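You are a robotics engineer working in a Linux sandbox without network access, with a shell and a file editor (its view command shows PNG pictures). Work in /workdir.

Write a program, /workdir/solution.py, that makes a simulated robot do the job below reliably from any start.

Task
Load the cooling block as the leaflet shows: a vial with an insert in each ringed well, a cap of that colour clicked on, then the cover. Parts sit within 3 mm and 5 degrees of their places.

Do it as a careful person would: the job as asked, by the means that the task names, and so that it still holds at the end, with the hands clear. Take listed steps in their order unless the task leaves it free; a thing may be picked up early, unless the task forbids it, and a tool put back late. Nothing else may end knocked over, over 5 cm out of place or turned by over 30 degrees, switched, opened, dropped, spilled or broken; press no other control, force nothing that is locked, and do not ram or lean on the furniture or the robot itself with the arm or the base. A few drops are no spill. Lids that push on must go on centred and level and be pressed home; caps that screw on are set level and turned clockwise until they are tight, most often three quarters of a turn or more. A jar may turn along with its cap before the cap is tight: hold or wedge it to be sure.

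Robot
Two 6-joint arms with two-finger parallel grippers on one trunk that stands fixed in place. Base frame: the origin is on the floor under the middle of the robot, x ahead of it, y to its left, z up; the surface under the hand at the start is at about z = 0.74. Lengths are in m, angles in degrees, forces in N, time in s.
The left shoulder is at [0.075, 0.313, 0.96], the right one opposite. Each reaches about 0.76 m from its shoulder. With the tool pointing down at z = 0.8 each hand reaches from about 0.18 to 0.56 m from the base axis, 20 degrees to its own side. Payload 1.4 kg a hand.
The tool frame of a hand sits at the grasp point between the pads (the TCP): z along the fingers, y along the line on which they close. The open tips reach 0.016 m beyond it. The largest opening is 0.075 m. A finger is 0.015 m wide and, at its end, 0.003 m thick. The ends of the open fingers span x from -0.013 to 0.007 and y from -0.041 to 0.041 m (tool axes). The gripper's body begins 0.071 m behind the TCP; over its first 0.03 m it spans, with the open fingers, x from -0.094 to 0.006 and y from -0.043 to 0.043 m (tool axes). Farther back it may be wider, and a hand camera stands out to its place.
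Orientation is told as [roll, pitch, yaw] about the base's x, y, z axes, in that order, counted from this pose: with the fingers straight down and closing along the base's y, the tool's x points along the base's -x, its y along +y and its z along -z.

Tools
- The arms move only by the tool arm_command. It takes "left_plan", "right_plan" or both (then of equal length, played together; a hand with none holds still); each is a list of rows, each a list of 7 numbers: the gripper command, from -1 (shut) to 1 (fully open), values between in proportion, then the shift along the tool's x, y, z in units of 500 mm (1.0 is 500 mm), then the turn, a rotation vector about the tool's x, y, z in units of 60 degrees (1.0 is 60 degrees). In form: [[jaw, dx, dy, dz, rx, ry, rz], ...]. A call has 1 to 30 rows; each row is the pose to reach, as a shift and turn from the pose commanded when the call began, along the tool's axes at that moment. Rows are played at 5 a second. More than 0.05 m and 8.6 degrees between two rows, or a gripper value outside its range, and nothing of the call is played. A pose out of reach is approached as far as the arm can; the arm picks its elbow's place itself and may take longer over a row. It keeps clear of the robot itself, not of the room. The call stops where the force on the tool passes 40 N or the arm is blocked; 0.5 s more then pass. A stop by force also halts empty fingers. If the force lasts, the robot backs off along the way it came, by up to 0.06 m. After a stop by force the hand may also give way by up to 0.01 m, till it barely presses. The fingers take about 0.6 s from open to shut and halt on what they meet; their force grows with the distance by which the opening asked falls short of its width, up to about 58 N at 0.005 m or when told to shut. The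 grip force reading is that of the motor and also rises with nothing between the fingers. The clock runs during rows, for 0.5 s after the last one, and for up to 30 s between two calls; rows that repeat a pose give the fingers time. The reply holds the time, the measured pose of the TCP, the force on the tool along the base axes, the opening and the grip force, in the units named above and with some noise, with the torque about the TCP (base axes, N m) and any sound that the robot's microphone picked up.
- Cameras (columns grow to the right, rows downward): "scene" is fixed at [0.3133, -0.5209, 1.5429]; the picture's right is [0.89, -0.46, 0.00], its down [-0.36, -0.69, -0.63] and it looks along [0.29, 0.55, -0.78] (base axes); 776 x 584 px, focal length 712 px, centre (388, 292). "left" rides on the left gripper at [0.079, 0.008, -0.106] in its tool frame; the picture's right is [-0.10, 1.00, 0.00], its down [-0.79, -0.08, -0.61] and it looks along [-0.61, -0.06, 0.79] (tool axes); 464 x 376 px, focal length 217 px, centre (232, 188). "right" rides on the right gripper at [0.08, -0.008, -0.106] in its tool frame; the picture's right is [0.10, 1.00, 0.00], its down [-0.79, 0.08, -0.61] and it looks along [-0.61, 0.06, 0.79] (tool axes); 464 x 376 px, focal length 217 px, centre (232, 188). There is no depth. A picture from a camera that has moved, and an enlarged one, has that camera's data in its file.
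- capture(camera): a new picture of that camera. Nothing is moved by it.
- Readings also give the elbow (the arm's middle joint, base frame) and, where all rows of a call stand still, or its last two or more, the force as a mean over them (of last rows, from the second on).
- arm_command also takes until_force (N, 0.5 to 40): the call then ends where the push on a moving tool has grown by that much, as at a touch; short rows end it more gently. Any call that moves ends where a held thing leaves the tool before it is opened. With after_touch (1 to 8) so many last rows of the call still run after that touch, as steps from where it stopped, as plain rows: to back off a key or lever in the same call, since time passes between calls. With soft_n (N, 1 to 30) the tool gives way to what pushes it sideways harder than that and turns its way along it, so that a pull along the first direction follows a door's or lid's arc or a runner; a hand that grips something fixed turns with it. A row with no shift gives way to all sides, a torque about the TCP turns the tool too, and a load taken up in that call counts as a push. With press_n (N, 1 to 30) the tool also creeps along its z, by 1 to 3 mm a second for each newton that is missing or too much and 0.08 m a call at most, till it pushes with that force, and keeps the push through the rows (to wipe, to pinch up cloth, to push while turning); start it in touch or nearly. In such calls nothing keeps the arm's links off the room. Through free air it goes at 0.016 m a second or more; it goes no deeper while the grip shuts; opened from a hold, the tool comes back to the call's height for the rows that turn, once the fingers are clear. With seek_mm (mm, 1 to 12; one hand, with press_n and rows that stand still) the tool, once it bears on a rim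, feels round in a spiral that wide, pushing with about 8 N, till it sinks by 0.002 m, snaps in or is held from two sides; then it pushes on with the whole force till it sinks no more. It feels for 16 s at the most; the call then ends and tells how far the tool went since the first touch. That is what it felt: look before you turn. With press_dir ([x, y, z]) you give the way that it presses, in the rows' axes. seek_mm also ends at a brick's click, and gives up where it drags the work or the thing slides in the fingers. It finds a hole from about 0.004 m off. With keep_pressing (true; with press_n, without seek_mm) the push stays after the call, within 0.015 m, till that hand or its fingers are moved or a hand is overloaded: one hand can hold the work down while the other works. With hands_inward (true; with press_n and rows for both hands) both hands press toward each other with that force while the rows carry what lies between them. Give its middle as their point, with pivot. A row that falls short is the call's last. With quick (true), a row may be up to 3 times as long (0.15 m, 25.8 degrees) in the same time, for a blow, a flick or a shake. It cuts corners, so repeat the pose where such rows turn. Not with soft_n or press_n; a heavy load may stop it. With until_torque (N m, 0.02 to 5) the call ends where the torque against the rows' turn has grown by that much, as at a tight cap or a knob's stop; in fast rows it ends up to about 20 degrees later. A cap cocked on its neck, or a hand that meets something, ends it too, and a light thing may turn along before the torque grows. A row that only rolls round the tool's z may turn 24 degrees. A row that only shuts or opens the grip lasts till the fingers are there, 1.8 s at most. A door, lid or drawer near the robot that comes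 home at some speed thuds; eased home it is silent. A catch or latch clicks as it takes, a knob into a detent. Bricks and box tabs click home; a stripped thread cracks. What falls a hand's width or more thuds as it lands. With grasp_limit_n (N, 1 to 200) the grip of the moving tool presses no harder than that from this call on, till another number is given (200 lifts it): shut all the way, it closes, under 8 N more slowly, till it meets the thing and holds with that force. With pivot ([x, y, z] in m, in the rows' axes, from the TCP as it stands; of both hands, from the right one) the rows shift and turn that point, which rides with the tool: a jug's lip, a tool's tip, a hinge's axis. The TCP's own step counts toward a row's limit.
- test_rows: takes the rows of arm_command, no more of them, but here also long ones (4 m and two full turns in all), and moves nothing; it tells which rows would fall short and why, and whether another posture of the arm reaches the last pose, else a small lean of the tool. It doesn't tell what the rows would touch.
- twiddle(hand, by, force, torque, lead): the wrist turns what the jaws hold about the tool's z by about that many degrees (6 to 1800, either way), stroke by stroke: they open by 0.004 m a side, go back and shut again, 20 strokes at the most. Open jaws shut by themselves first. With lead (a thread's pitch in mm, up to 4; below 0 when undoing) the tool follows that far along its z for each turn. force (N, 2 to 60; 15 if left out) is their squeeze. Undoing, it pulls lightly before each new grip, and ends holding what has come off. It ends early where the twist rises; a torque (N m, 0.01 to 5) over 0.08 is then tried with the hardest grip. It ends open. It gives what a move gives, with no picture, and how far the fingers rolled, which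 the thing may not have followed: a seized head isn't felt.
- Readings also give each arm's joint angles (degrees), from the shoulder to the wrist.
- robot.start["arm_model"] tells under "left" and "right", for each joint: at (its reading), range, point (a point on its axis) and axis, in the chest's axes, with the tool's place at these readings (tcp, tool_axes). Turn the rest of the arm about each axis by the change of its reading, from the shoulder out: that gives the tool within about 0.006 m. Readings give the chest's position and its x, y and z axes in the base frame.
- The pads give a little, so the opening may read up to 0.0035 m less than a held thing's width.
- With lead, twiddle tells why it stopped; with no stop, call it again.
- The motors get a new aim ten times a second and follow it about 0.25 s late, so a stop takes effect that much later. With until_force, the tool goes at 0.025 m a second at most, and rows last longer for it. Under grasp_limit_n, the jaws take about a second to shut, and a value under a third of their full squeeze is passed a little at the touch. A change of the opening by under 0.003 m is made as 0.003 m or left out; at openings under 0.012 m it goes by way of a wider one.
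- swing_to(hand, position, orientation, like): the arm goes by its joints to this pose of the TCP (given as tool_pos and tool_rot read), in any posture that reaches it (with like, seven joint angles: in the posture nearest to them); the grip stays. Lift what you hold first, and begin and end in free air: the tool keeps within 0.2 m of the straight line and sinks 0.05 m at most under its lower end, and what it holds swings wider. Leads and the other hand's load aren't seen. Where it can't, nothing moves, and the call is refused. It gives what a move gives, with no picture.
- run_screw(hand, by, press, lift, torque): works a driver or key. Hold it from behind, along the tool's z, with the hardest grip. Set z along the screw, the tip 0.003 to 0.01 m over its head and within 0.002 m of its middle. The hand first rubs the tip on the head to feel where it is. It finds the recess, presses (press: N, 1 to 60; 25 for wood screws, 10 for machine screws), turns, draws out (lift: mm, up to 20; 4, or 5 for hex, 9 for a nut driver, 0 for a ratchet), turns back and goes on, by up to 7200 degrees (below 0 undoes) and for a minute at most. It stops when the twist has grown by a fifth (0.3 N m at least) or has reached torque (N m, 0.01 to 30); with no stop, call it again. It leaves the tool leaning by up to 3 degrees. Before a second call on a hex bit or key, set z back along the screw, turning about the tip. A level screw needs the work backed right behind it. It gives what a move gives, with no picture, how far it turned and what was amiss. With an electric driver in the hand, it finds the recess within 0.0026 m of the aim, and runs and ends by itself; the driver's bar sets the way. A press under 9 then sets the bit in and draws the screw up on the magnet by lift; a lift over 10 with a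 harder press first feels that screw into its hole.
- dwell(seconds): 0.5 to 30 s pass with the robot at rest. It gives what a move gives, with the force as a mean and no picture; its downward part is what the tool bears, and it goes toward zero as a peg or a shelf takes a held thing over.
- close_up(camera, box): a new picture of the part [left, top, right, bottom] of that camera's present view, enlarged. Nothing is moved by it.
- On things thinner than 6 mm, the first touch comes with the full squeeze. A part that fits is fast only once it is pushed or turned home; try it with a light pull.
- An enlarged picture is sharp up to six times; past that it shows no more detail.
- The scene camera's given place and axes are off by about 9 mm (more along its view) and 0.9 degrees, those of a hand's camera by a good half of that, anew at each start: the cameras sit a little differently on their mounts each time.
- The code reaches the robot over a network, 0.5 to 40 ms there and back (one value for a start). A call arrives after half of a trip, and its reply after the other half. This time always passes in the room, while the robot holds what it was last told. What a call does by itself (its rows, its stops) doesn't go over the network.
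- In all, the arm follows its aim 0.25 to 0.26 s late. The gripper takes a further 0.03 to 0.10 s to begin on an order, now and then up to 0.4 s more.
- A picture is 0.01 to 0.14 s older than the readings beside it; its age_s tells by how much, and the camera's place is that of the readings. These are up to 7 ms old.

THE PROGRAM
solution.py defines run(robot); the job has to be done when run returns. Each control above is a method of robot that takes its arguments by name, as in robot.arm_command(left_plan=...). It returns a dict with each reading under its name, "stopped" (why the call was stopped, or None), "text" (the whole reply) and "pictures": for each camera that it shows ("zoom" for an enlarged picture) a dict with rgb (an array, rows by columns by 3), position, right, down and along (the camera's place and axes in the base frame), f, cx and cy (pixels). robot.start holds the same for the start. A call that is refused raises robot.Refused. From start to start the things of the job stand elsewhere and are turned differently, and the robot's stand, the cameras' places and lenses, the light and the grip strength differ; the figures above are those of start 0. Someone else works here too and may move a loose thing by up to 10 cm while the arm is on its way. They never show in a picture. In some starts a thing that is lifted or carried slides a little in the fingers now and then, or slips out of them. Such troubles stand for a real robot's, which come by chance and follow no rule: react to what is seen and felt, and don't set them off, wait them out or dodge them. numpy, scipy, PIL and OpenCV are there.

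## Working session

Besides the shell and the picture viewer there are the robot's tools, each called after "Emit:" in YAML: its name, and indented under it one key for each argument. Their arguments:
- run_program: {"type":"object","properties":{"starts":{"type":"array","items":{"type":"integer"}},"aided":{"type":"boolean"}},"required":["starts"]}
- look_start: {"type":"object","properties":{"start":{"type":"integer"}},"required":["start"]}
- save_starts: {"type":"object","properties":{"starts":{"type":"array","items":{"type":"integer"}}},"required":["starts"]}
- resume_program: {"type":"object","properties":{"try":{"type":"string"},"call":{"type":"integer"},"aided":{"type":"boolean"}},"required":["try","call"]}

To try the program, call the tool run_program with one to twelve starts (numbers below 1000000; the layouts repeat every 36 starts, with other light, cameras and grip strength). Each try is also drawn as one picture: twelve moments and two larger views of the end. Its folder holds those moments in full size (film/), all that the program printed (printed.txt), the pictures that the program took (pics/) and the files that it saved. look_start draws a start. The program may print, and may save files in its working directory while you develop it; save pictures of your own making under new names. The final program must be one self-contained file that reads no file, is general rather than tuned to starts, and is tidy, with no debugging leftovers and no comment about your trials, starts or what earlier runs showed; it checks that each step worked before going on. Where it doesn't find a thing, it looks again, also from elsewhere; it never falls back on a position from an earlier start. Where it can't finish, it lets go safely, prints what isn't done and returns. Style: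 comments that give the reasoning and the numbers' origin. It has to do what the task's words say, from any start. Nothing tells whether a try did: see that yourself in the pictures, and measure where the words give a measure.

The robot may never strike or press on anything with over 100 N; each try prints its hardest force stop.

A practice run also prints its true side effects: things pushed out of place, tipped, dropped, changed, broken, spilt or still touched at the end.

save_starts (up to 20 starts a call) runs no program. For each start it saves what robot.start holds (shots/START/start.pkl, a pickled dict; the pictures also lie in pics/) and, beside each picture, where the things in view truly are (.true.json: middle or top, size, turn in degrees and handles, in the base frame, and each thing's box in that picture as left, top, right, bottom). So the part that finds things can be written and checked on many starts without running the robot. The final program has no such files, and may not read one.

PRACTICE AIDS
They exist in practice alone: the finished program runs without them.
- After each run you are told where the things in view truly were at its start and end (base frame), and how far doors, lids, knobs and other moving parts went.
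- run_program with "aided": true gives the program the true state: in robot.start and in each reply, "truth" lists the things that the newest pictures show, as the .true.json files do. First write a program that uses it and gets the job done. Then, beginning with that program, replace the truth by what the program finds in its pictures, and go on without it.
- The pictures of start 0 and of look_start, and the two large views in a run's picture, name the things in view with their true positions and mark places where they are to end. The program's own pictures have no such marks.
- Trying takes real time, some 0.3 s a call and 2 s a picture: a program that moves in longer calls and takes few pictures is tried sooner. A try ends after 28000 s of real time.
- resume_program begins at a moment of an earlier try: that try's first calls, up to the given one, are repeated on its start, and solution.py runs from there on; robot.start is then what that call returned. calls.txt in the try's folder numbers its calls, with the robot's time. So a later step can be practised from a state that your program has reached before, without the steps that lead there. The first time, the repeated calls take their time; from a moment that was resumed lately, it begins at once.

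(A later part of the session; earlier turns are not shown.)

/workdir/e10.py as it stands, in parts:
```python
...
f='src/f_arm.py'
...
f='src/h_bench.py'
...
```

View /workdir/v/m1132.png

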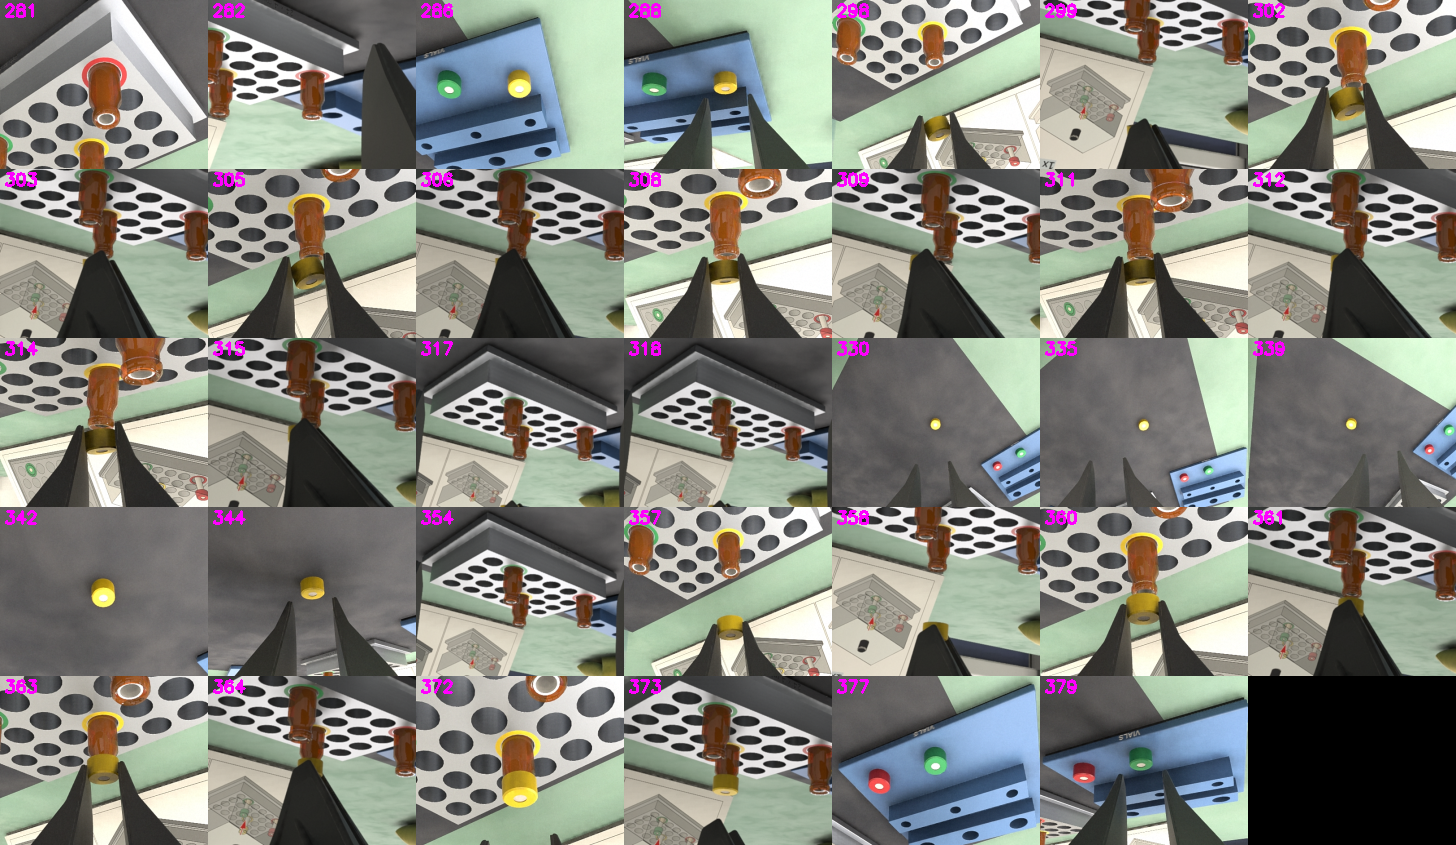

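View /workdir/v/m1134.png

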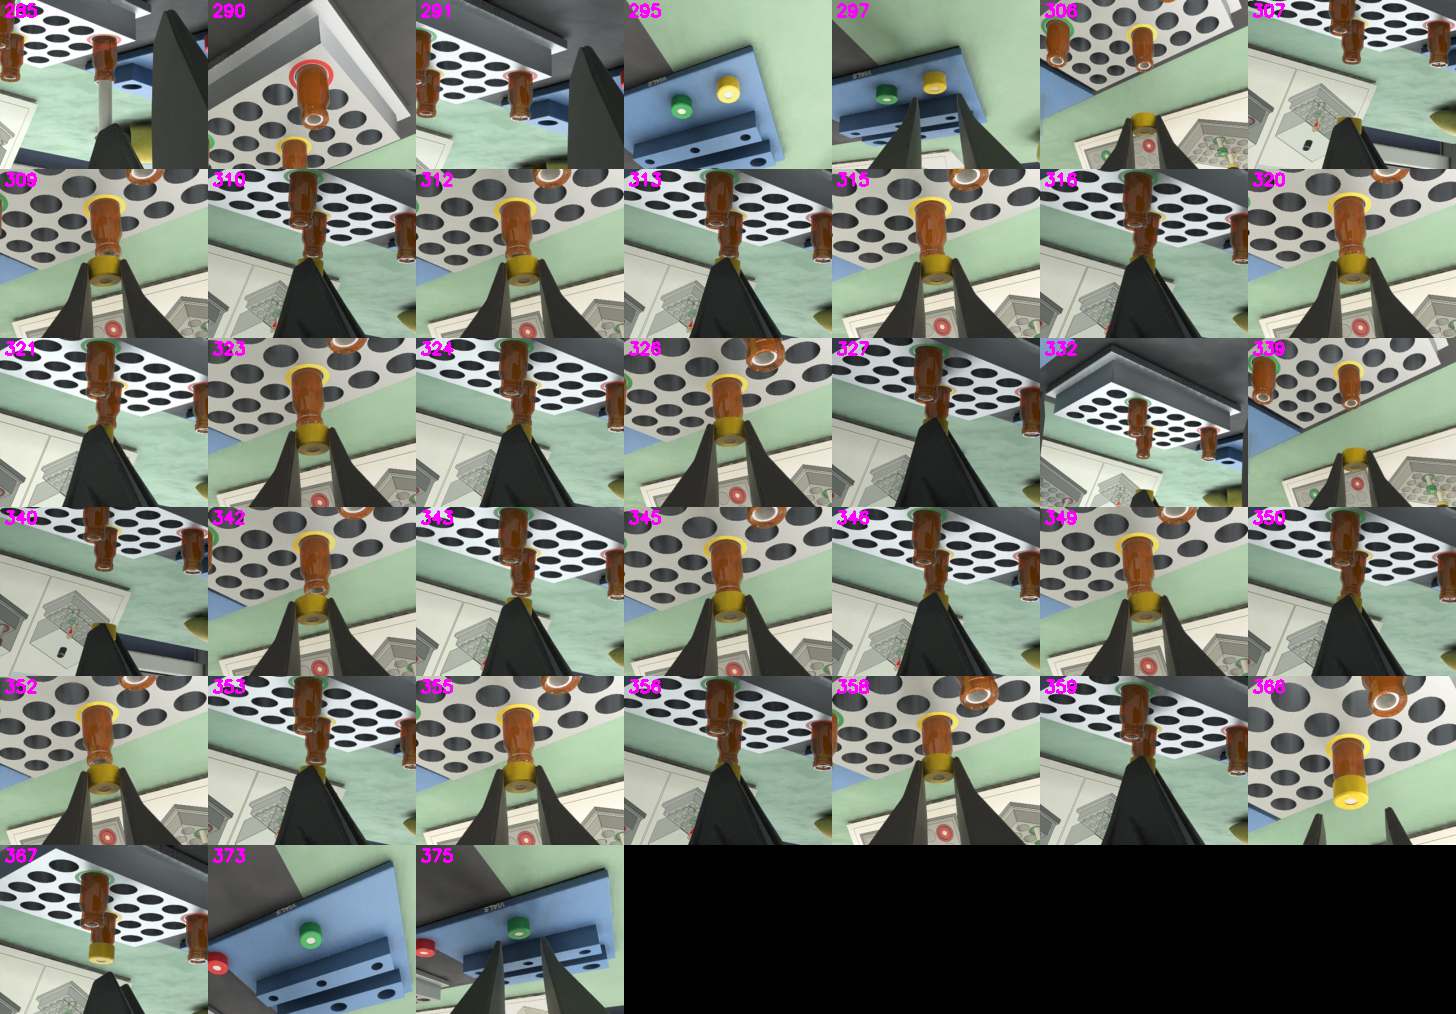

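Emit:
run_program:
  starts: [1136,1137,1138,1139,1140,1141,1142,1143,1144,1147,1149,1150]
  aided: false

```text
start 1136: the program ran to its end; ended at 551 s after 414 calls; force stops 0; side effects: none; picture: runs/044_start1136/film.png
truly, at the start (base frame, m): amber vial middle [0.576, 0.172, 0.77], turned -92.0 degrees; vial insert middle [0.532, 0.173, 0.768], turned -92.0 degrees; amber vial middle [0.575, 0.127, 0.77], turned -92.0 degrees; vial insert middle [0.531, 0.128, 0.768], turned -92.0 degrees; amber vial middle [0.574, 0.082, 0.77], turned -92.0 degrees; vial insert middle [0.53, 0.083, 0.768], turned -92.0 degrees; clear block cover middle [0.491, -0.248, 0.783], turned -103.0 degrees; red snap cap middle [0.49, 0.084, 0.752], turned -92.0 degrees; yellow snap cap middle [0.492, 0.174, 0.752], turned -92.0 degrees; green snap cap middle [0.491, 0.129, 0.752], turned -92.0 degrees; vial board middle [0.539, 0.128, 0.752], turned -92.0 degrees; vial cooling block middle [0.54, -0.06, 0.753], turned -90.0 degrees; cover board middle [0.497, -0.261, 0.744], turned -76.0 degrees; yellow duster middle [0.658, 0.346, 0.757], its own corners [[0.551, 0.416, 0.741], [0.555, 0.313, 0.741], [0.747, 0.337, 0.741], [0.698, 0.455, 0.741]], 33% lying open
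truly, at the end (base frame, m): amber vial middle [0.51, -0.091, 0.77], turned -109.0 degrees; vial insert middle [0.51, -0.01, 0.771], turned -105.0 degrees; amber vial middle [0.55, -0.051, 0.77], turned -105.0 degrees; vial insert middle [0.51, -0.091, 0.771], turned -94.0 degrees; amber vial middle [0.51, -0.01, 0.77], turned -103.0 degrees; clear block cover middle [0.54, -0.061, 0.783], turned -90.0 degrees; red snap cap middle [0.51, -0.01, 0.79], turned -98.0 degrees; yellow snap cap middle [0.55, -0.051, 0.79], turned -105.0 degrees; green snap cap middle [0.51, -0.091, 0.79], turned -107.0 degrees; cover board middle [0.497, -0.261, 0.744], turned -76.0 degrees; vial board middle [0.54, 0.13, 0.752], turned -91.0 degrees; yellow duster middle [0.658, 0.346, 0.757], its own corners [[0.551, 0.416, 0.741], [0.555, 0.313, 0.741], [0.747, 0.337, 0.741], [0.698, 0.455, 0.741]], 33% lying open; vial cooling block middle [0.54, -0.06, 0.753], turned -90.0 degrees
the vial in the red well: it isn't where it was
The block is loaded and covered.

start 1137: the program ran to its end; ended at 497 s after 380 calls; force stops 0; side effects: none; picture: runs/044_start1137/film.png
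truly, at the start (base frame, m): amber vial middle [0.541, 0.271, 0.77], turned -86.0 degrees; vial insert middle [0.497, 0.268, 0.768], turned -86.0 degrees; amber vial middle [0.544, 0.226, 0.77], turned -86.0 degrees; vial insert middle [0.5, 0.223, 0.768], turned -86.0 degrees; amber vial middle [0.548, 0.182, 0.77], turned -86.0 degrees; vial insert middle [0.504, 0.178, 0.768], turned -86.0 degrees; clear block cover middle [0.512, -0.204, 0.783], turned 142.0 degrees; red snap cap middle [0.464, 0.175, 0.752], turned -86.0 degrees; yellow snap cap middle [0.451, 0.272, 0.752], turned -76.0 degrees; green snap cap middle [0.453, 0.229, 0.752], turned -92.0 degrees; vial board middle [0.508, 0.224, 0.752], turned -86.0 degrees; vial cooling block middle [0.49, 0.04, 0.753], turned -90.0 degrees; cover board middle [0.482, -0.177, 0.744], turned -75.0 degrees; yellow duster middle [0.608, 0.446, 0.757], its own corners [[0.501, 0.516, 0.741], [0.505, 0.413, 0.741], [0.697, 0.437, 0.741], [0.648, 0.555, 0.741]], 33% lying open
truly, at the end (base frame, m): amber vial middle [0.46, 0.09, 0.77], turned -100.0 degrees; vial insert middle [0.46, 0.009, 0.771], turned -112.0 degrees; amber vial middle [0.46, 0.009, 0.77], turned -105.0 degrees; vial insert middle [0.46, 0.09, 0.771], turned -98.0 degrees; amber vial middle [0.5, 0.05, 0.77], turned -99.0 degrees; clear block cover middle [0.49, 0.039, 0.783], turned 90.0 degrees; red snap cap middle [0.46, 0.09, 0.79], turned -90.0 degrees; yellow snap cap middle [0.5, 0.05, 0.79], turned -98.0 degrees; green snap cap middle [0.46, 0.009, 0.79], turned -106.0 degrees; vial board middle [0.509, 0.224, 0.752], turned -86.0 degrees; cover board middle [0.482, -0.177, 0.744], turned -75.0 degrees; yellow duster middle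 [0.608, 0.446, 0.757], its own corners [[0.501, 0.516, 0.741], [0.505, 0.413, 0.741], [0.697, 0.437, 0.741], [0.648, 0.555, 0.741]], 33% lying open; vial cooling block middle [0.49, 0.04, 0.753], turned -90.0 degrees
The block is loaded and covered.

start 1138: the program ran to its end; ended at 476 s after 365 calls; force stops 0; side effects: none; picture: runs/044_start1138/film.png
truly, at the start (base frame, m): amber vial middle [0.532, 0.235, 0.77], turned -98.0 degrees; vial insert middle [0.488, 0.241, 0.768], turned -98.0 degrees; amber vial middle [0.526, 0.19, 0.77], turned -98.0 degrees; vial insert middle [0.482, 0.196, 0.768], turned -98.0 degrees; amber vial middle [0.52, 0.146, 0.77], turned -98.0 degrees; vial insert middle [0.476, 0.152, 0.768], turned -98.0 degrees; clear block cover middle [0.458, -0.244, 0.782], turned -103.0 degrees; red snap cap middle [0.437, 0.157, 0.752], turned -98.0 degrees; yellow snap cap middle [0.44, 0.232, 0.752], turned -24.0 degrees; green snap cap middle [0.443, 0.202, 0.752], turned -98.0 degrees; vial cooling block middle [0.49, -0.01, 0.753], turned -90.0 degrees; cover board middle [0.498, -0.193, 0.744], turned -77.0 degrees; vial board middle [0.49, 0.195, 0.752], turned -98.0 degrees; yellow duster middle [0.608, 0.396, 0.757], its own corners [[0.501, 0.466, 0.741], [0.505, 0.363, 0.741], [0.697, 0.387, 0.741], [0.648, 0.505, 0.741]], 33% lying open
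truly, at the end (base frame, m): amber vial middle [0.46, -0.04, 0.77], turned -125.0 degrees; vial insert middle [0.46, 0.04, 0.771], turned -113.0 degrees; amber vial middle [0.5, 0.0, 0.77], turned -115.0 degrees; vial insert middle [0.46, -0.039, 0.771], turned -114.0 degrees; amber vial middle [0.46, 0.04, 0.77], turned -106.0 degrees; vial insert middle [0.5, 0.0, 0.771], turned -106.0 degrees; clear block cover middle [0.491, -0.01, 0.783], turned -90.0 degrees; red snap cap middle [0.46, 0.04, 0.79], turned -104.0 degrees; yellow snap cap middle [0.5, 0.0, 0.79], turned -46.0 degrees; green snap cap middle [0.46, -0.04, 0.79], turned -116.0 degrees; vial board middle [0.491, 0.195, 0.752], turned -98.0 degrees; cover board middle [0.498, -0.193, 0.744], turned -77.0 degrees; yellow duster middle [0.608, 0.396, 0.757], its own corners [[0.501, 0.466, 0.741], [0.505, 0.363, 0.741], [0.697, 0.387, 0.741], [0.648, 0.505, 0.741]], 33% lying open; vial cooling block middle [0.49, -0.01, 0.753], turned -90.0 degrees; vial set leaflet middle [0.706, 0.08, 0.873], turned -96.0 degrees
The block is loaded and covered.

start 1139: the program ran to its end; ended at 492 s after 375 calls; force stops 0; side effects: none; picture: runs/044_start1139/film.png
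truly, at the start (base frame, m): amber vial middle [0.527, 0.233, 0.77], turned -90.0 degrees; vial insert middle [0.483, 0.233, 0.768], turned -90.0 degrees; amber vial middle [0.527, 0.188, 0.77], turned -90.0 degrees; vial insert middle [0.483, 0.188, 0.768], turned -90.0 degrees; amber vial middle [0.432, 0.252, 0.77], turned -175.0 degrees; vial insert middle [0.483, 0.143, 0.768], turned -90.0 degrees; clear block cover middle [0.435, -0.265, 0.782], turned -114.0 degrees; red snap cap middle [0.45, 0.127, 0.752], turned -64.0 degrees; yellow snap cap middle [0.432, 0.22, 0.752], turned -70.0 degrees; green snap cap middle [0.443, 0.188, 0.752], turned -90.0 degrees; vial cooling block middle [0.49, -0.01, 0.753], turned -90.0 degrees; cover board middle [0.469, -0.21, 0.744], turned -86.0 degrees; vial board middle [0.491, 0.188, 0.752], turned -90.0 degrees
truly, at the end (base frame, m): amber vial middle [0.5, -0.001, 0.77], turned -110.0 degrees; vial insert middle [0.461, 0.039, 0.771], turned -107.0 degrees; amber vial middle [0.46, -0.04, 0.77], turned -111.0 degrees; vial insert middle [0.46, -0.04, 0.771], turned -93.0 degrees; amber vial middle [0.461, 0.04, 0.77], turned 161.0 degrees; vial insert middle [0.5, -0.001, 0.771], turned -98.0 degrees; clear block cover middle [0.491, -0.01, 0.783], turned -90.0 degrees; red snap cap middle [0.461, 0.04, 0.79], turned -77.0 degrees; yellow snap cap middle [0.5, -0.001, 0.79], turned -87.0 degrees; green snap cap middle [0.46, -0.04, 0.79], turned -109.0 degrees; cover board middle [0.469, -0.21, 0.744], turned -86.0 degrees; vial board middle [0.491, 0.188, 0.752], turned -90.0 degrees; yellow duster middle [0.608, 0.396, 0.757], its own corners [[0.501, 0.466, 0.741], [0.505, 0.363, 0.741], [0.697, 0.387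, 0.741], [0.648, 0.505, 0.741]], 33% lying open; vial cooling block middle [0.49, -0.01, 0.753], turned -90.0 degrees
The block is loaded and covered.

start 1140: the program ran to its end; ended at 499 s after 381 calls; force stops 0; side effects: none; picture: runs/044_start1140/film.png
truly, at the start (base frame, m): amber vial middle [0.571, 0.268, 0.77], turned -93.0 degrees; vial insert middle [0.527, 0.27, 0.768], turned -93.0 degrees; amber vial middle [0.589, 0.211, 0.77], turned 87.0 degrees; vial insert middle [0.525, 0.225, 0.768], turned -93.0 degrees; amber vial middle [0.567, 0.178, 0.77], turned -93.0 degrees; vial insert middle [0.523, 0.18, 0.768], turned -93.0 degrees; clear block cover middle [0.57, -0.134, 0.783], turned -170.0 degrees; red snap cap middle [0.483, 0.181, 0.752], turned -93.0 degrees; yellow snap cap middle [0.487, 0.271, 0.752], turned -93.0 degrees; green snap cap middle [0.485, 0.226, 0.752], turned -93.0 degrees; vial board middle [0.533, 0.224, 0.752], turned -93.0 degrees; vial cooling block middle [0.54, 0.04, 0.753], turned -90.0 degrees; cover board middle [0.531, -0.174, 0.744], turned -99.0 degrees; yellow duster middle [0.658, 0.446, 0.757], its own corners [[0.551, 0.516, 0.741], [0.555, 0.413, 0.741], [0.747, 0.437, 0.741], [0.698, 0.555, 0.741]], 33% lying open
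truly, at the end (base frame, m): amber vial middle [0.51, 0.09, 0.77], turned -108.0 degrees; vial insert middle [0.51, 0.09, 0.771], turned -87.0 degrees; amber vial middle [0.51, 0.01, 0.77], turned 70.0 degrees; vial insert middle [0.551, 0.05, 0.771], turned -103.0 degrees; amber vial middle [0.551, 0.05, 0.77], turned -99.0 degrees; vial insert middle [0.51, 0.01, 0.771], turned -94.0 degrees; clear block cover middle [0.54, 0.039, 0.783], turned -90.0 degrees; red snap cap middle [0.51, 0.09, 0.79], turned -96.0 degrees; yellow snap cap middle [0.551, 0.05, 0.79], turned -112.0 degrees; green snap cap middle [0.51, 0.01, 0.79], turned -109.0 degrees; vial board middle [0.533, 0.224, 0.752], turned -93.0 degrees; cover board middle [0.531, -0.174, 0.744], turned -99.0 degrees; yellow duster middle [0.658, 0.446, 0.757], its own corners [[0.551, 0.516, 0.741], [0.555, 0.413, 0.741], [0.747, 0.437, 0.741], [0.698, 0.555, 0.741]], 33% lying open; vial cooling block middle [0.54, 0.04, 0.753], turned -90.0 degrees
The block is loaded and covered.

start 1141: the program ran to its end; ended at 509 s after 400 calls; force stops 0; side effects: none; picture: runs/044_start1141/film.png
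truly, at the start (base frame, m): amber vial middle [0.534, 0.224, 0.77], turned -92.0 degrees; vial insert middle [0.49, 0.225, 0.768], turned -92.0 degrees; amber vial middle [0.532, 0.179, 0.77], turned -92.0 degrees; vial insert middle [0.488, 0.18, 0.768], turned -92.0 degrees; amber vial middle [0.53, 0.134, 0.77], turned -92.0 degrees; vial insert middle [0.486, 0.135, 0.768], turned -92.0 degrees; clear block cover middle [0.513, -0.257, 0.782], turned -12.0 degrees; red snap cap middle [0.446, 0.137, 0.752], turned -92.0 degrees; yellow snap cap middle [0.45, 0.227, 0.752], turned -92.0 degrees; green snap cap middle [0.448, 0.182, 0.752], turned -92.0 degrees; vial board middle [0.496, 0.18, 0.752], turned -92.0 degrees; vial cooling block middle [0.49, -0.01, 0.753], turned -90.0 degrees; cover board middle [0.498, -0.207, 0.744], turned -95.0 degrees; yellow duster middle [0.608, 0.396, 0.757], its own corners [[0.501, 0.466, 0.741], [0.504, 0.364, 0.741], [0.697, 0.387, 0.741], [0.648, 0.505, 0.741]], 33% lying open
truly, at the end (base frame, m): amber vial middle [0.46, 0.04, 0.77], turned -111.0 degrees; vial insert middle [0.46, -0.04, 0.771], turned -126.0 degrees; amber vial middle [0.46, -0.04, 0.77], turned -111.0 degrees; vial insert middle [0.46, 0.04, 0.771], turned -102.0 degrees; amber vial middle [0.5, 0.0, 0.77], turned -102.0 degrees; vial insert middle [0.5, 0.0, 0.771], turned -93.0 degrees; clear block cover middle [0.491, -0.01, 0.783], turned 90.0 degrees; red snap cap middle [0.46, 0.04, 0.79], turned -102.0 degrees; yellow snap cap middle [0.5, 0.0, 0.79], turned -108.0 degrees; green snap cap middle [0.46, -0.04, 0.79], turned -110.0 degrees; cover board middle [0.498, -0.207, 0.744], turned -95.0 degrees; vial board middle [0.496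, 0.18, 0.752], turned -92.0 degrees; yellow duster middle [0.608, 0.396, 0.757], its own corners [[0.501, 0.466, 0.741], [0.504, 0.364, 0.741], [0.697, 0.387, 0.741], [0.648, 0.505, 0.741]], 33% lying open; vial cooling block middle [0.49, -0.01, 0.753], turned -90.0 degrees
The block is loaded and covered.

start 1142: the program ran to its end; ended at 511 s after 386 calls; force stops 0; side effects: none; picture: runs/044_start1142/film.png
truly, at the start (base frame, m): amber vial middle [0.578, 0.234, 0.77], turned -91.0 degrees; vial insert middle [0.534, 0.234, 0.768], turned -91.0 degrees; amber vial middle [0.577, 0.189, 0.77], turned -91.0 degrees; vial insert middle [0.533, 0.189, 0.768], turned -91.0 degrees; amber vial middle [0.577, 0.144, 0.77], turned -91.0 degrees; vial insert middle [0.533, 0.144, 0.768], turned -91.0 degrees; clear block cover middle [0.527, -0.247, 0.783], turned 50.0 degrees; red snap cap middle [0.493, 0.145, 0.752], turned -91.0 degrees; yellow snap cap middle [0.494, 0.235, 0.752], turned -91.0 degrees; green snap cap middle [0.493, 0.19, 0.752], turned -91.0 degrees; vial board middle [0.541, 0.189, 0.752], turned -91.0 degrees; vial cooling block middle [0.54, -0.01, 0.753], turned -90.0 degrees; cover board middle [0.539, -0.224, 0.744], turned -96.0 degrees; yellow duster middle [0.658, 0.396, 0.757], its own corners [[0.551, 0.466, 0.741], [0.554, 0.364, 0.741], [0.747, 0.387, 0.741], [0.698, 0.505, 0.741]], 33% lying open
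truly, at the end (base frame, m): amber vial middle [0.51, -0.04, 0.77], turned -108.0 degrees; vial insert middle [0.51, 0.04, 0.771], turned -92.0 degrees; amber vial middle [0.51, 0.04, 0.77], turned -105.0 degrees; vial insert middle [0.511, -0.04, 0.771], turned -109.0 degrees; amber vial middle [0.55, -0.001, 0.77], turned -100.0 degrees; vial insert middle [0.55, -0.001, 0.771], turned -102.0 degrees; clear block cover middle [0.539, -0.011, 0.783], turned 90.0 degrees; red snap cap middle [0.51, 0.04, 0.79], turned -101.0 degrees; yellow snap cap middle [0.55, -0.001, 0.79], turned -106.0 degrees; green snap cap middle [0.51, -0.04, 0.79], turned -107.0 degrees; cover board middle [0.539, -0.224, 0.744], turned -96.0 degrees; vial board middle [0.541, 0.189, 0.752], turned -91.0 degrees; yellow duster middle [0.658, 0.396, 0.757], its own corners [[0.551, 0.466, 0.741], [0.554, 0.364, 0.741], [0.747, 0.387, 0.741], [0.698, 0.505, 0.741]], 33% lying open; vial cooling block middle [0.54, -0.01, 0.753], turned -90.0 degrees
The block is loaded and covered.

start 1143: the program ran to its end; ended at 483 s after 359 calls; force stops 0; side effects: none; picture: runs/044_start1143/film.png
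truly, at the start (base frame, m): amber vial middle [0.526, 0.235, 0.77], turned -90.0 degrees; vial insert middle [0.482, 0.235, 0.768], turned -90.0 degrees; amber vial middle [0.55, 0.179, 0.77], turned 156.0 degrees; vial insert middle [0.482, 0.19, 0.768], turned -90.0 degrees; amber vial middle [0.526, 0.145, 0.77], turned -90.0 degrees; vial insert middle [0.482, 0.145, 0.768], turned -90.0 degrees; clear block cover middle [0.498, -0.259, 0.781], turned -18.0 degrees; red snap cap middle [0.442, 0.145, 0.752], turned -90.0 degrees; yellow snap cap middle [0.437, 0.244, 0.752], turned -33.0 degrees; green snap cap middle [0.442, 0.19, 0.752], turned -90.0 degrees; vial cooling block middle [0.49, -0.01, 0.753], turned -90.0 degrees; cover board middle [0.504, -0.19, 0.744], turned -86.0 degrees; vial board middle [0.49, 0.19, 0.752], turned -90.0 degrees
truly, at the end (base frame, m): amber vial middle [0.46, 0.039, 0.77], turned -108.0 degrees; vial insert middle [0.46, 0.039, 0.771], turned -105.0 degrees; amber vial middle [0.46, -0.04, 0.77], turned 136.0 degrees; vial insert middle [0.46, -0.04, 0.771], turned -99.0 degrees; amber vial middle [0.5, 0.0, 0.77], turned -100.0 degrees; vial insert middle [0.501, 0.0, 0.771], turned -88.0 degrees; clear block cover middle [0.489, -0.01, 0.783], turned 90.0 degrees; red snap cap middle [0.46, 0.039, 0.79], turned -100.0 degrees; yellow snap cap middle [0.5, 0.0, 0.79], turned -47.0 degrees; green snap cap middle [0.46, -0.04, 0.79], turned -109.0 degrees; vial board middle [0.49, 0.19, 0.752], turned -90.0 degrees; cover board middle [0.504, -0.19, 0.744], turned -86.0 degrees; yellow duster middle [0.608, 0.396, 0.757], its own corners [[0.501, 0.466, 0.741], [0.505, 0.363, 0.741], [0.697, 0.387, 0.741], [0.648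, 0.505, 0.741]], 33% lying open; vial cooling block middle [0.49, -0.01, 0.753], turned -90.0 degrees
The block is loaded and covered.

start 1144: the program ran to its end; ended at 497 s after 370 calls; force stops 0; side effects: none; picture: runs/044_start1144/film.png
truly, at the start (base frame, m): amber vial middle [0.58, 0.28, 0.77], turned -92.0 degrees; vial insert middle [0.536, 0.281, 0.768], turned -92.0 degrees; amber vial middle [0.578, 0.235, 0.77], turned -92.0 degrees; vial insert middle [0.534, 0.237, 0.768], turned -92.0 degrees; amber vial middle [0.576, 0.19, 0.77], turned -92.0 degrees; vial insert middle [0.532, 0.192, 0.768], turned -92.0 degrees; clear block cover middle [0.565, -0.213, 0.783], turned -48.0 degrees; red snap cap middle [0.503, 0.195, 0.752], turned 69.0 degrees; yellow snap cap middle [0.496, 0.283, 0.752], turned -92.0 degrees; green snap cap middle [0.494, 0.238, 0.752], turned -92.0 degrees; vial cooling block middle [0.54, 0.04, 0.753], turned -90.0 degrees; cover board middle [0.544, -0.16, 0.744], turned -98.0 degrees
truly, at the end (base frame, m): amber vial middle [0.51, 0.01, 0.77], turned -119.0 degrees; amber vial middle [0.51, 0.09, 0.77], turned -105.0 degrees; amber vial middle [0.55, 0.05, 0.77], turned -107.0 degrees; clear block cover middle [0.539, 0.04, 0.783], turned 90.0 degrees; red snap cap middle [0.51, 0.09, 0.79], turned 58.0 degrees; yellow snap cap middle [0.55, 0.05, 0.79], turned -118.0 degrees; green snap cap middle [0.51, 0.01, 0.79], turned -108.0 degrees; vial board middle [0.542, 0.236, 0.752], turned -92.0 degrees; cover board middle [0.544, -0.16, 0.744], turned -98.0 degrees; yellow duster middle [0.658, 0.446, 0.757], its own corners [[0.551, 0.516, 0.741], [0.554, 0.414, 0.741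], [0.747, 0.437, 0.741], [0.698, 0.555, 0.741]], 33% lying open; vial cooling block middle [0.54, 0.04, 0.753], turned -90.0 degrees
The block is loaded and covered.

start 1147: the program ran to its end; ended at 511 s after 402 calls; force stops 0; side effects: none; picture: runs/044_start1147/film.png
truly, at the start (base frame, m): amber vial middle [0.534, 0.241, 0.77], turned -93.0 degrees; vial insert middle [0.49, 0.243, 0.768], turned -93.0 degrees; amber vial middle [0.531, 0.196, 0.77], turned -93.0 degrees; vial insert middle [0.487, 0.198, 0.768], turned -93.0 degrees; amber vial middle [0.529, 0.151, 0.77], turned -93.0 degrees; vial insert middle [0.485, 0.153, 0.768], turned -93.0 degrees; clear block cover middle [0.472, -0.271, 0.782], turned 5.0 degrees; red snap cap middle [0.445, 0.156, 0.752], turned -93.0 degrees; yellow snap cap middle [0.45, 0.246, 0.752], turned -93.0 degrees; green snap cap middle [0.447, 0.201, 0.752], turned -93.0 degrees; vial cooling block middle [0.49, -0.01, 0.753], turned -90.0 degrees; vial board middle [0.495, 0.198, 0.752], turned -93.0 degrees; cover board middle [0.497, -0.204, 0.744], turned -97.0 degrees; yellow duster middle [0.608, 0.396, 0.757], its own corners [[0.501, 0.466, 0.741], [0.504, 0.364, 0.741], [0.697, 0.387, 0.741], [0.648, 0.505, 0.741]], 33% lying open
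truly, at the end (base frame, m): amber vial middle [0.46, 0.04, 0.77], turned -118.0 degrees; vial insert middle [0.46, -0.04, 0.771], turned -135.0 degrees; amber vial middle [0.46, -0.04, 0.77], turned -116.0 degrees; vial insert middle [0.499, 0.0, 0.771], turned -105.0 degrees; amber vial middle [0.5, 0.0, 0.77], turned -101.0 degrees; vial insert middle [0.46, 0.04, 0.771], turned -104.0 degrees; clear block cover middle [0.491, -0.011, 0.783], turned 90.0 degrees; red snap cap middle [0.46, 0.04, 0.79], turned -102.0 degrees; yellow snap cap middle [0.5, 0.0, 0.79], turned -114.0 degrees; green snap cap middle [0.46, -0.04, 0.79], turned -112.0 degrees; vial board middle [0.497, 0.197, 0.752], turned -93.0 degrees; cover board middle [0.497, -0.204, 0.744], turned -97.0 degrees; yellow duster middle [0.608, 0.396, 0.757], its own corners [[0.501, 0.466, 0.741], [0.504, 0.364, 0.741], [0.697, 0.387, 0.741], [0.648, 0.505, 0.741]], 33% lying open; vial cooling block middle [0.49, -0.01, 0.753], turned -90.0 degrees
The block is loaded and covered.

start 1149: the program ran to its end; ended at 568 s after 432 calls; force stops 0; side effects: none; picture: runs/044_start1149/film.png
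truly, at the start (base frame, m): amber vial middle [0.585, 0.231, 0.77], turned -88.0 degrees; vial insert middle [0.541, 0.229, 0.768], turned -88.0 degrees; amber vial middle [0.586, 0.186, 0.77], turned -88.0 degrees; vial insert middle [0.542, 0.184, 0.768], turned -88.0 degrees; amber vial middle [0.588, 0.141, 0.77], turned -88.0 degrees; vial insert middle [0.544, 0.139, 0.768], turned -88.0 degrees; clear block cover middle [0.504, -0.281, 0.781], turned -98.0 degrees; red snap cap middle [0.504, 0.138, 0.752], turned -88.0 degrees; yellow snap cap middle [0.495, 0.239, 0.752], turned 83.0 degrees; green snap cap middle [0.492, 0.18, 0.752], turned 175.0 degrees; vial cooling block middle [0.54, -0.01, 0.753], turned -90.0 degrees; cover board middle [0.55, -0.217, 0.744], turned -90.0 degrees; vial board middle [0.55, 0.184, 0.752], turned -88.0 degrees
truly, at the end (base frame, m): amber vial middle [0.51, -0.04, 0.77], turned -116.0 degrees; amber vial middle [0.51, 0.04, 0.77], turned -101.0 degrees; amber vial middle [0.55, 0.0, 0.77], turned -102.0 degrees; clear block cover middle [0.539, -0.01, 0.783], turned -90.0 degrees; red snap cap middle [0.51, 0.039, 0.79], turned -96.0 degrees; yellow snap cap middle [0.55, 0.0, 0.79], turned 63.0 degrees; green snap cap middle [0.51, -0.04, 0.79], turned 165.0 degrees; cover board middle [0.55, -0.217, 0.744], turned -90.0 degrees; vial board middle [0.551, 0.185, 0.752], turned -87.0 degrees; yellow duster middle [0.658, 0.396, 0.757], its own corners [[0.551, 0.466, 0.741], [0.555, 0.363, 0.741], [0.747, 0.387, 0.741], [0.698, 0.505, 0.741]], 33% lying open; vial cooling block middle [0.54, -0.01, 0.753], turned -90.0 degrees
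The block is loaded and covered.

start 1150: the program ran to its end; ended at 500 s after 380 calls; force stops 0; side effects: none; picture: runs/044_start1150/film.png
truly, at the start (base frame, m): amber vial middle [0.532, 0.196, 0.77], turned -85.0 degrees; vial insert middle [0.488, 0.192, 0.768], turned -85.0 degrees; amber vial middle [0.536, 0.151, 0.77], turned -85.0 degrees; vial insert middle [0.492, 0.147, 0.768], turned -85.0 degrees; amber vial middle [0.54, 0.106, 0.77], turned -85.0 degrees; vial insert middle [0.496, 0.103, 0.768], turned -85.0 degrees; clear block cover middle [0.503, -0.251, 0.783], turned 104.0 degrees; red snap cap middle [0.455, 0.079, 0.752], turned 150.0 degrees; yellow snap cap middle [0.448, 0.189, 0.752], turned -85.0 degrees; green snap cap middle [0.452, 0.144, 0.752], turned -85.0 degrees; vial board middle [0.5, 0.148, 0.752], turned -85.0 degrees; vial cooling block middle [0.49, -0.06, 0.753], turned -90.0 degrees; yellow duster middle [0.608, 0.346, 0.757], its own corners [[0.501, 0.416, 0.741], [0.505, 0.313, 0.741], [0.697, 0.337, 0.741], [0.648, 0.455, 0.741]], 33% lying open; cover board middle [0.474, -0.277, 0.744], turned -103.0 degrees
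truly, at the end (base frame, m): amber vial middle [0.5, -0.05, 0.77], turned -108.0 degrees; vial insert middle [0.46, -0.01, 0.771], turned -105.0 degrees; amber vial middle [0.46, -0.01, 0.77], turned -101.0 degrees; vial insert middle [0.461, -0.091, 0.771], turned -108.0 degrees; amber vial middle [0.46, -0.091, 0.77], turned -105.0 degrees; clear block cover middle [0.49, -0.061, 0.783], turned 90.0 degrees; red snap cap middle [0.46, -0.01, 0.79], turned 147.0 degrees; yellow snap cap middle [0.5, -0.05, 0.79], turned -105.0 degrees; green snap cap middle [0.46, -0.091, 0.79], turned -104.0 degrees; cover board middle [0.474, -0.277, 0.744], turned -103.0 degrees; vial board middle [0.5, 0.148, 0.752], turned -85.0 degrees; yellow duster middle [0.608, 0.346, 0.757], its own corners [[0.501, 0.416, 0.741], [0.505, 0.313, 0.741], [0.697, 0.337, 0.741], [0.648, 0.455, 0.741]], 33% lying open; vial cooling block middle [0.49, -0.06, 0.753], turned -90.0 degrees; vial set leaflet middle [0.725, -0.151, 0.873], turned -89.0 degrees
The block is loaded and covered.
```

```bash
cd /workdir && cat > t61.py <<'E'
"""rows of pictures: RUN:from:to:count ..."""
import sys,glob,cv2,numpy as np
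rows=[]
for arg in sys.argv[1:]:
    d,a,b,n=arg.split(':'); a,b,n=int(a),int(b),int(n)
    fs=sorted((int(f.split('/')[-1].split('_')[0]),f) for f in glob.glob('runs/'+d+'/pics/*zoom.png')); fs=[x for x in fs if a<=x[0]<=b]
    idx=np.unique(np.linspace(0,len(fs)-1,min(n,len(fs))).round().astype(int))
    ims=[cv2.putText(cv2.resize(cv2.imread(fs[i][1]),(186,150),interpolation=cv2.INTER_AREA),d[-4:]+':'+str(fs[i][0]),(3,13),0,.45,(255,0,255),1) for i in idx]
    ims+=[0*ims[0]]*(-len(ims)%8)
    rows+=[np.hstack(ims[i:i+8]) for i in range(0,len(ims),8)]
cv2.imwrite('v/m.png',np.vstack(rows))
E
python t61.py 044_start1136:85:205:32 042_start1145:312:375:24 042_start1127:295:360:24 && cp v/m.png v/mA.png; python t61.py 044_start1144:250:305:24 044_start1149:285:360:32 && cp v/m.png v/mB.png; echo done
```

```text
done
```

View /workdir/v/mA.png

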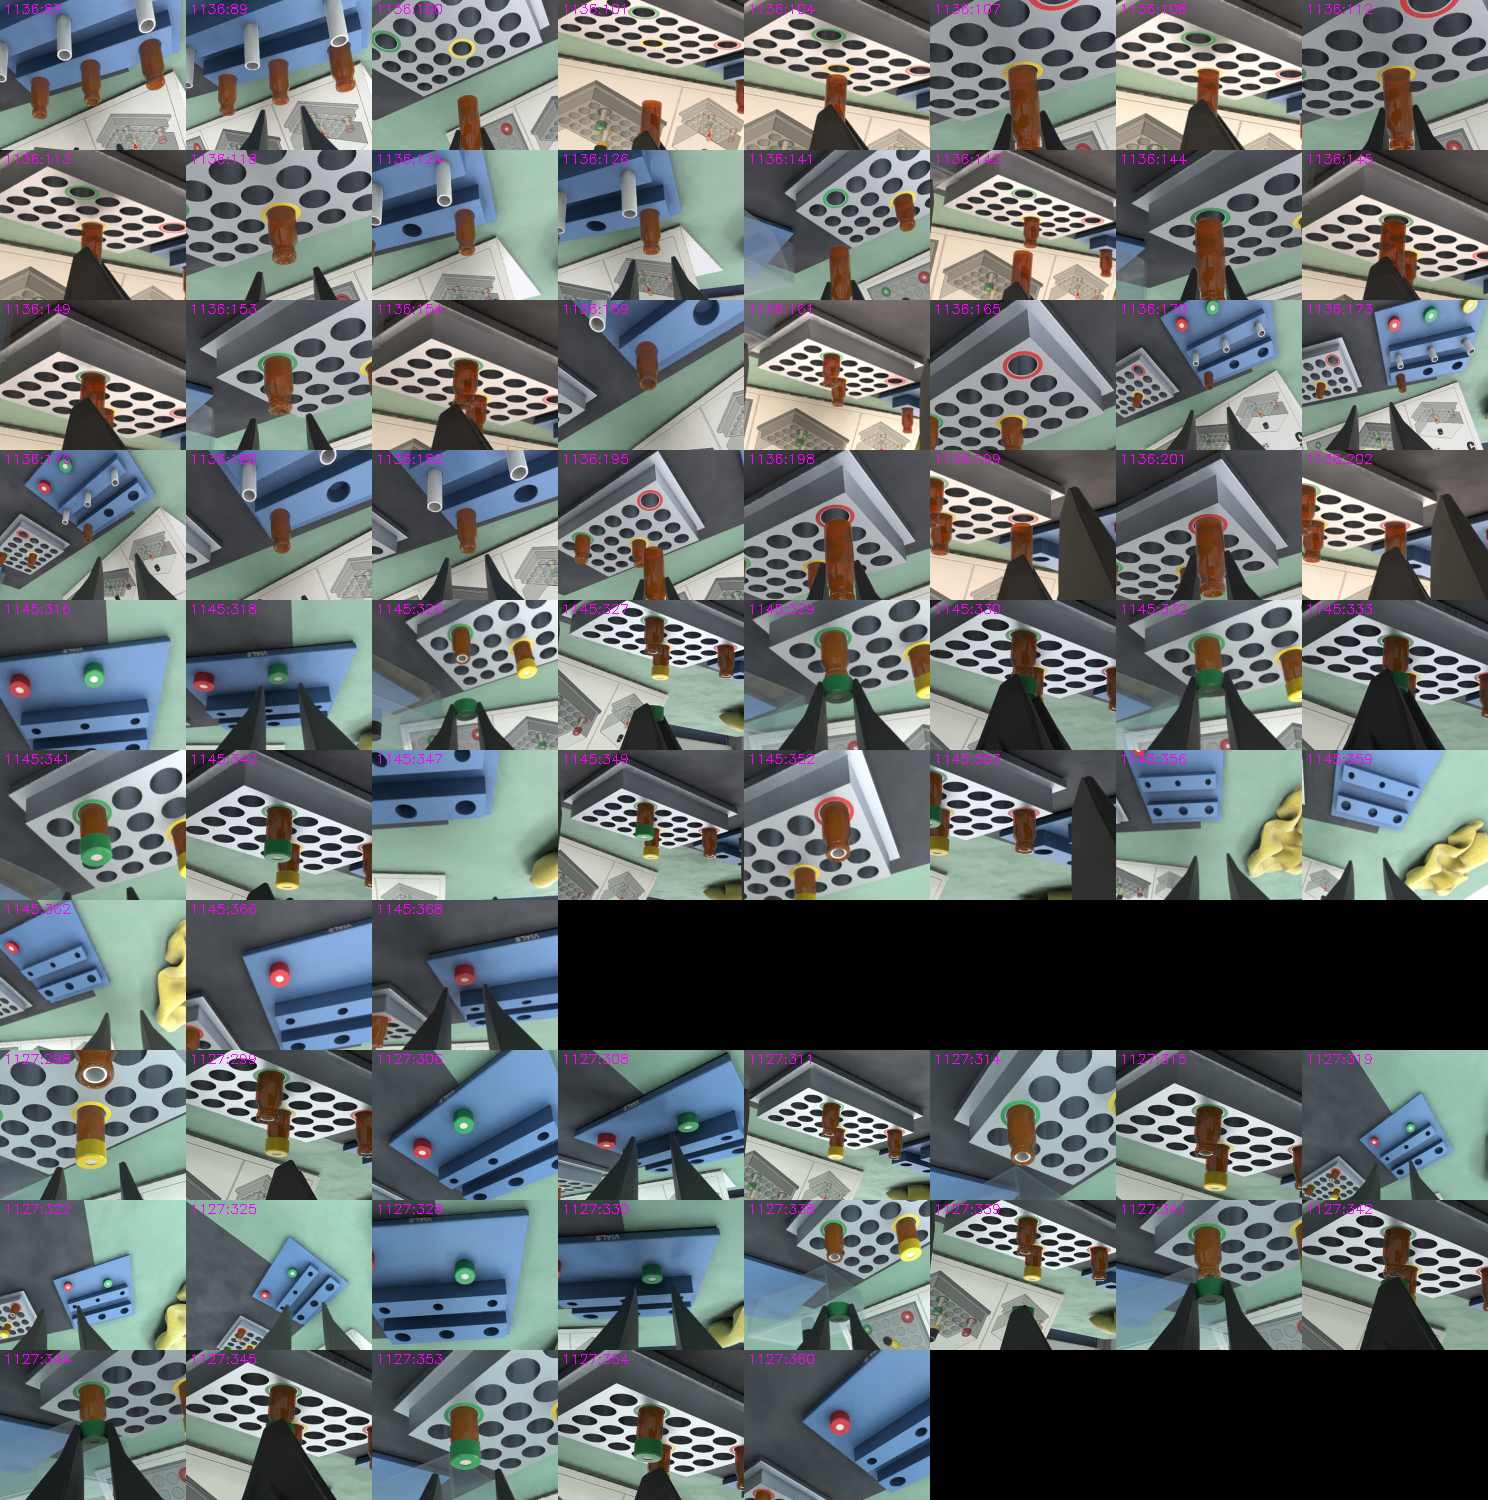

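View /workdir/v/mB.png

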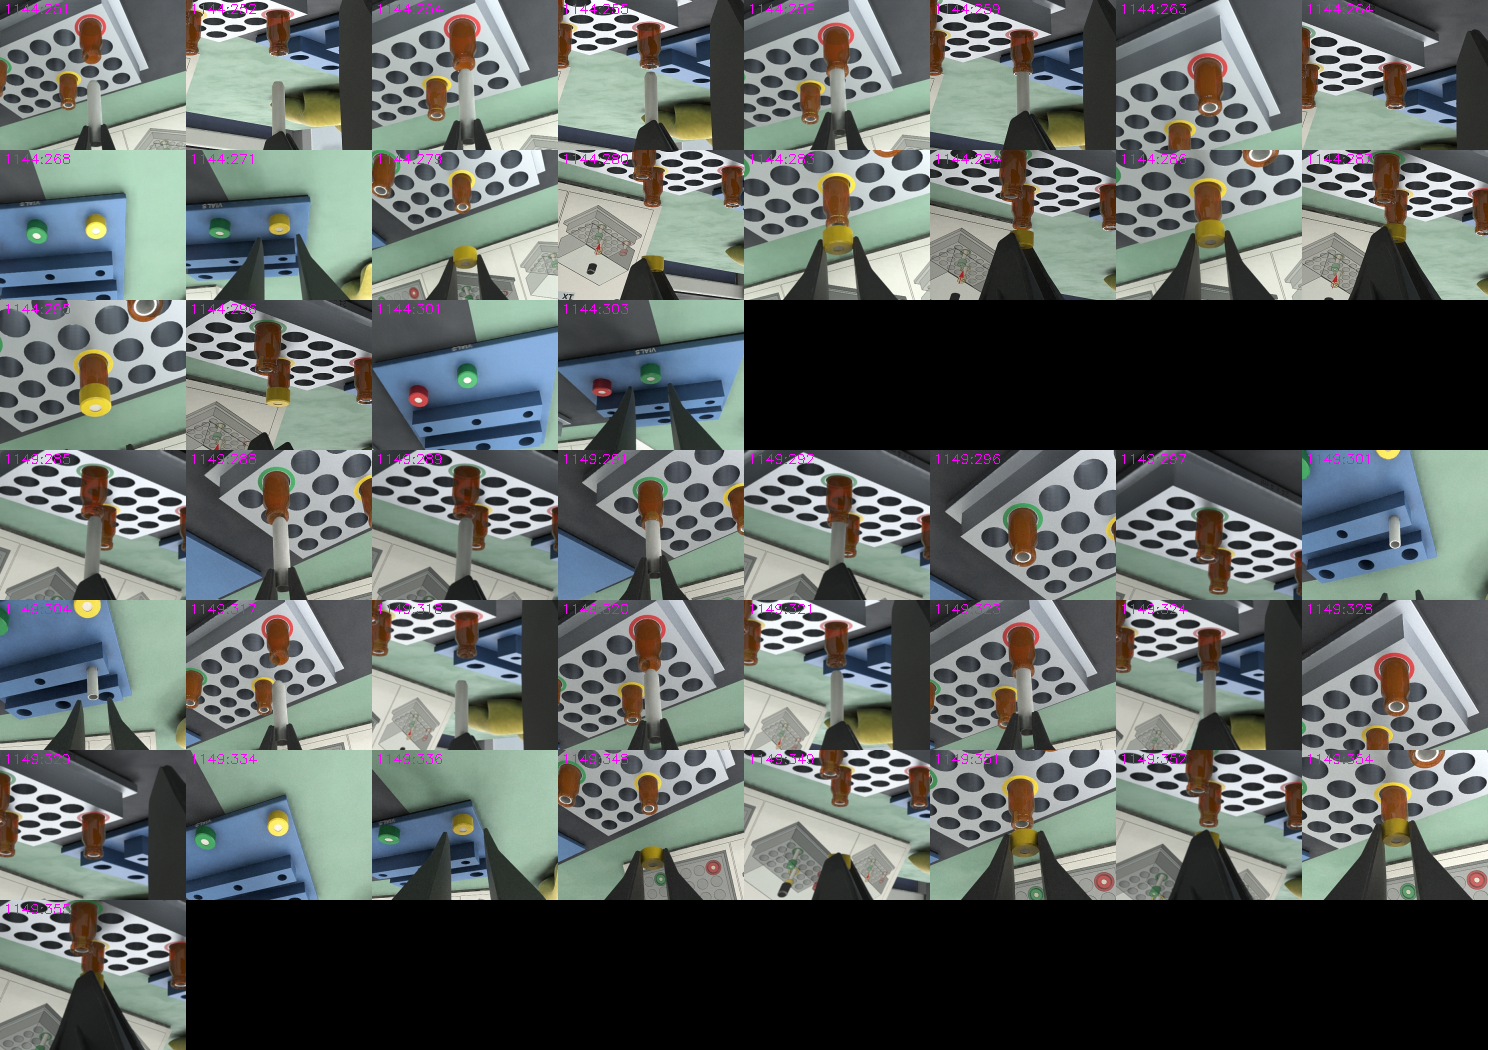

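```bash
cd /workdir && cmp solution.py runs/044_start1150/solution.py && cmp solution.py runs/042_start1116/solution.py && echo "same file as in the 36 tries"; grep -nE "^import|^from" solution.py; grep -nEi "open\(|pickle|np\.load|imread|imwrite|\[\"truth\"\]|start [0-9]|earlier run" solution.py; cat runs/04[234]_start*/printed.txt | sort | uniq -c | sort -rn | cut -c1-140
```

```text
same file as in the 36 tries
18:import copy
19:import itertools
21:import cv2
22:import numpy as np
23:from scipy import ndimage
24:from scipy.spatial.transform import Rotation
     36 The block is loaded and covered.
      2 the cover: the right arm was stopped: stopped in row 11 (right hand): the held thing left the tool; the commanded pose is now the me
      1 the yellow cap: the left arm was stopped: stopped in row 4 (left hand): the arm was blocked; the commanded pose is now the measured 
      1 the yellow cap: it doesn't show in the hand as it should
      1 the yellow cap: as it is held it can't be put in
      1 the vial in the red well: it isn't where it was
      1 the red cap: it isn't where it was
      1 the green cap: it isn't where it was
      1 the cover: the right arm was stopped: stopped in row 10 (right hand): the held thing left the tool; the commanded pose is now the me
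      1 the cover: it isn't where it was
```

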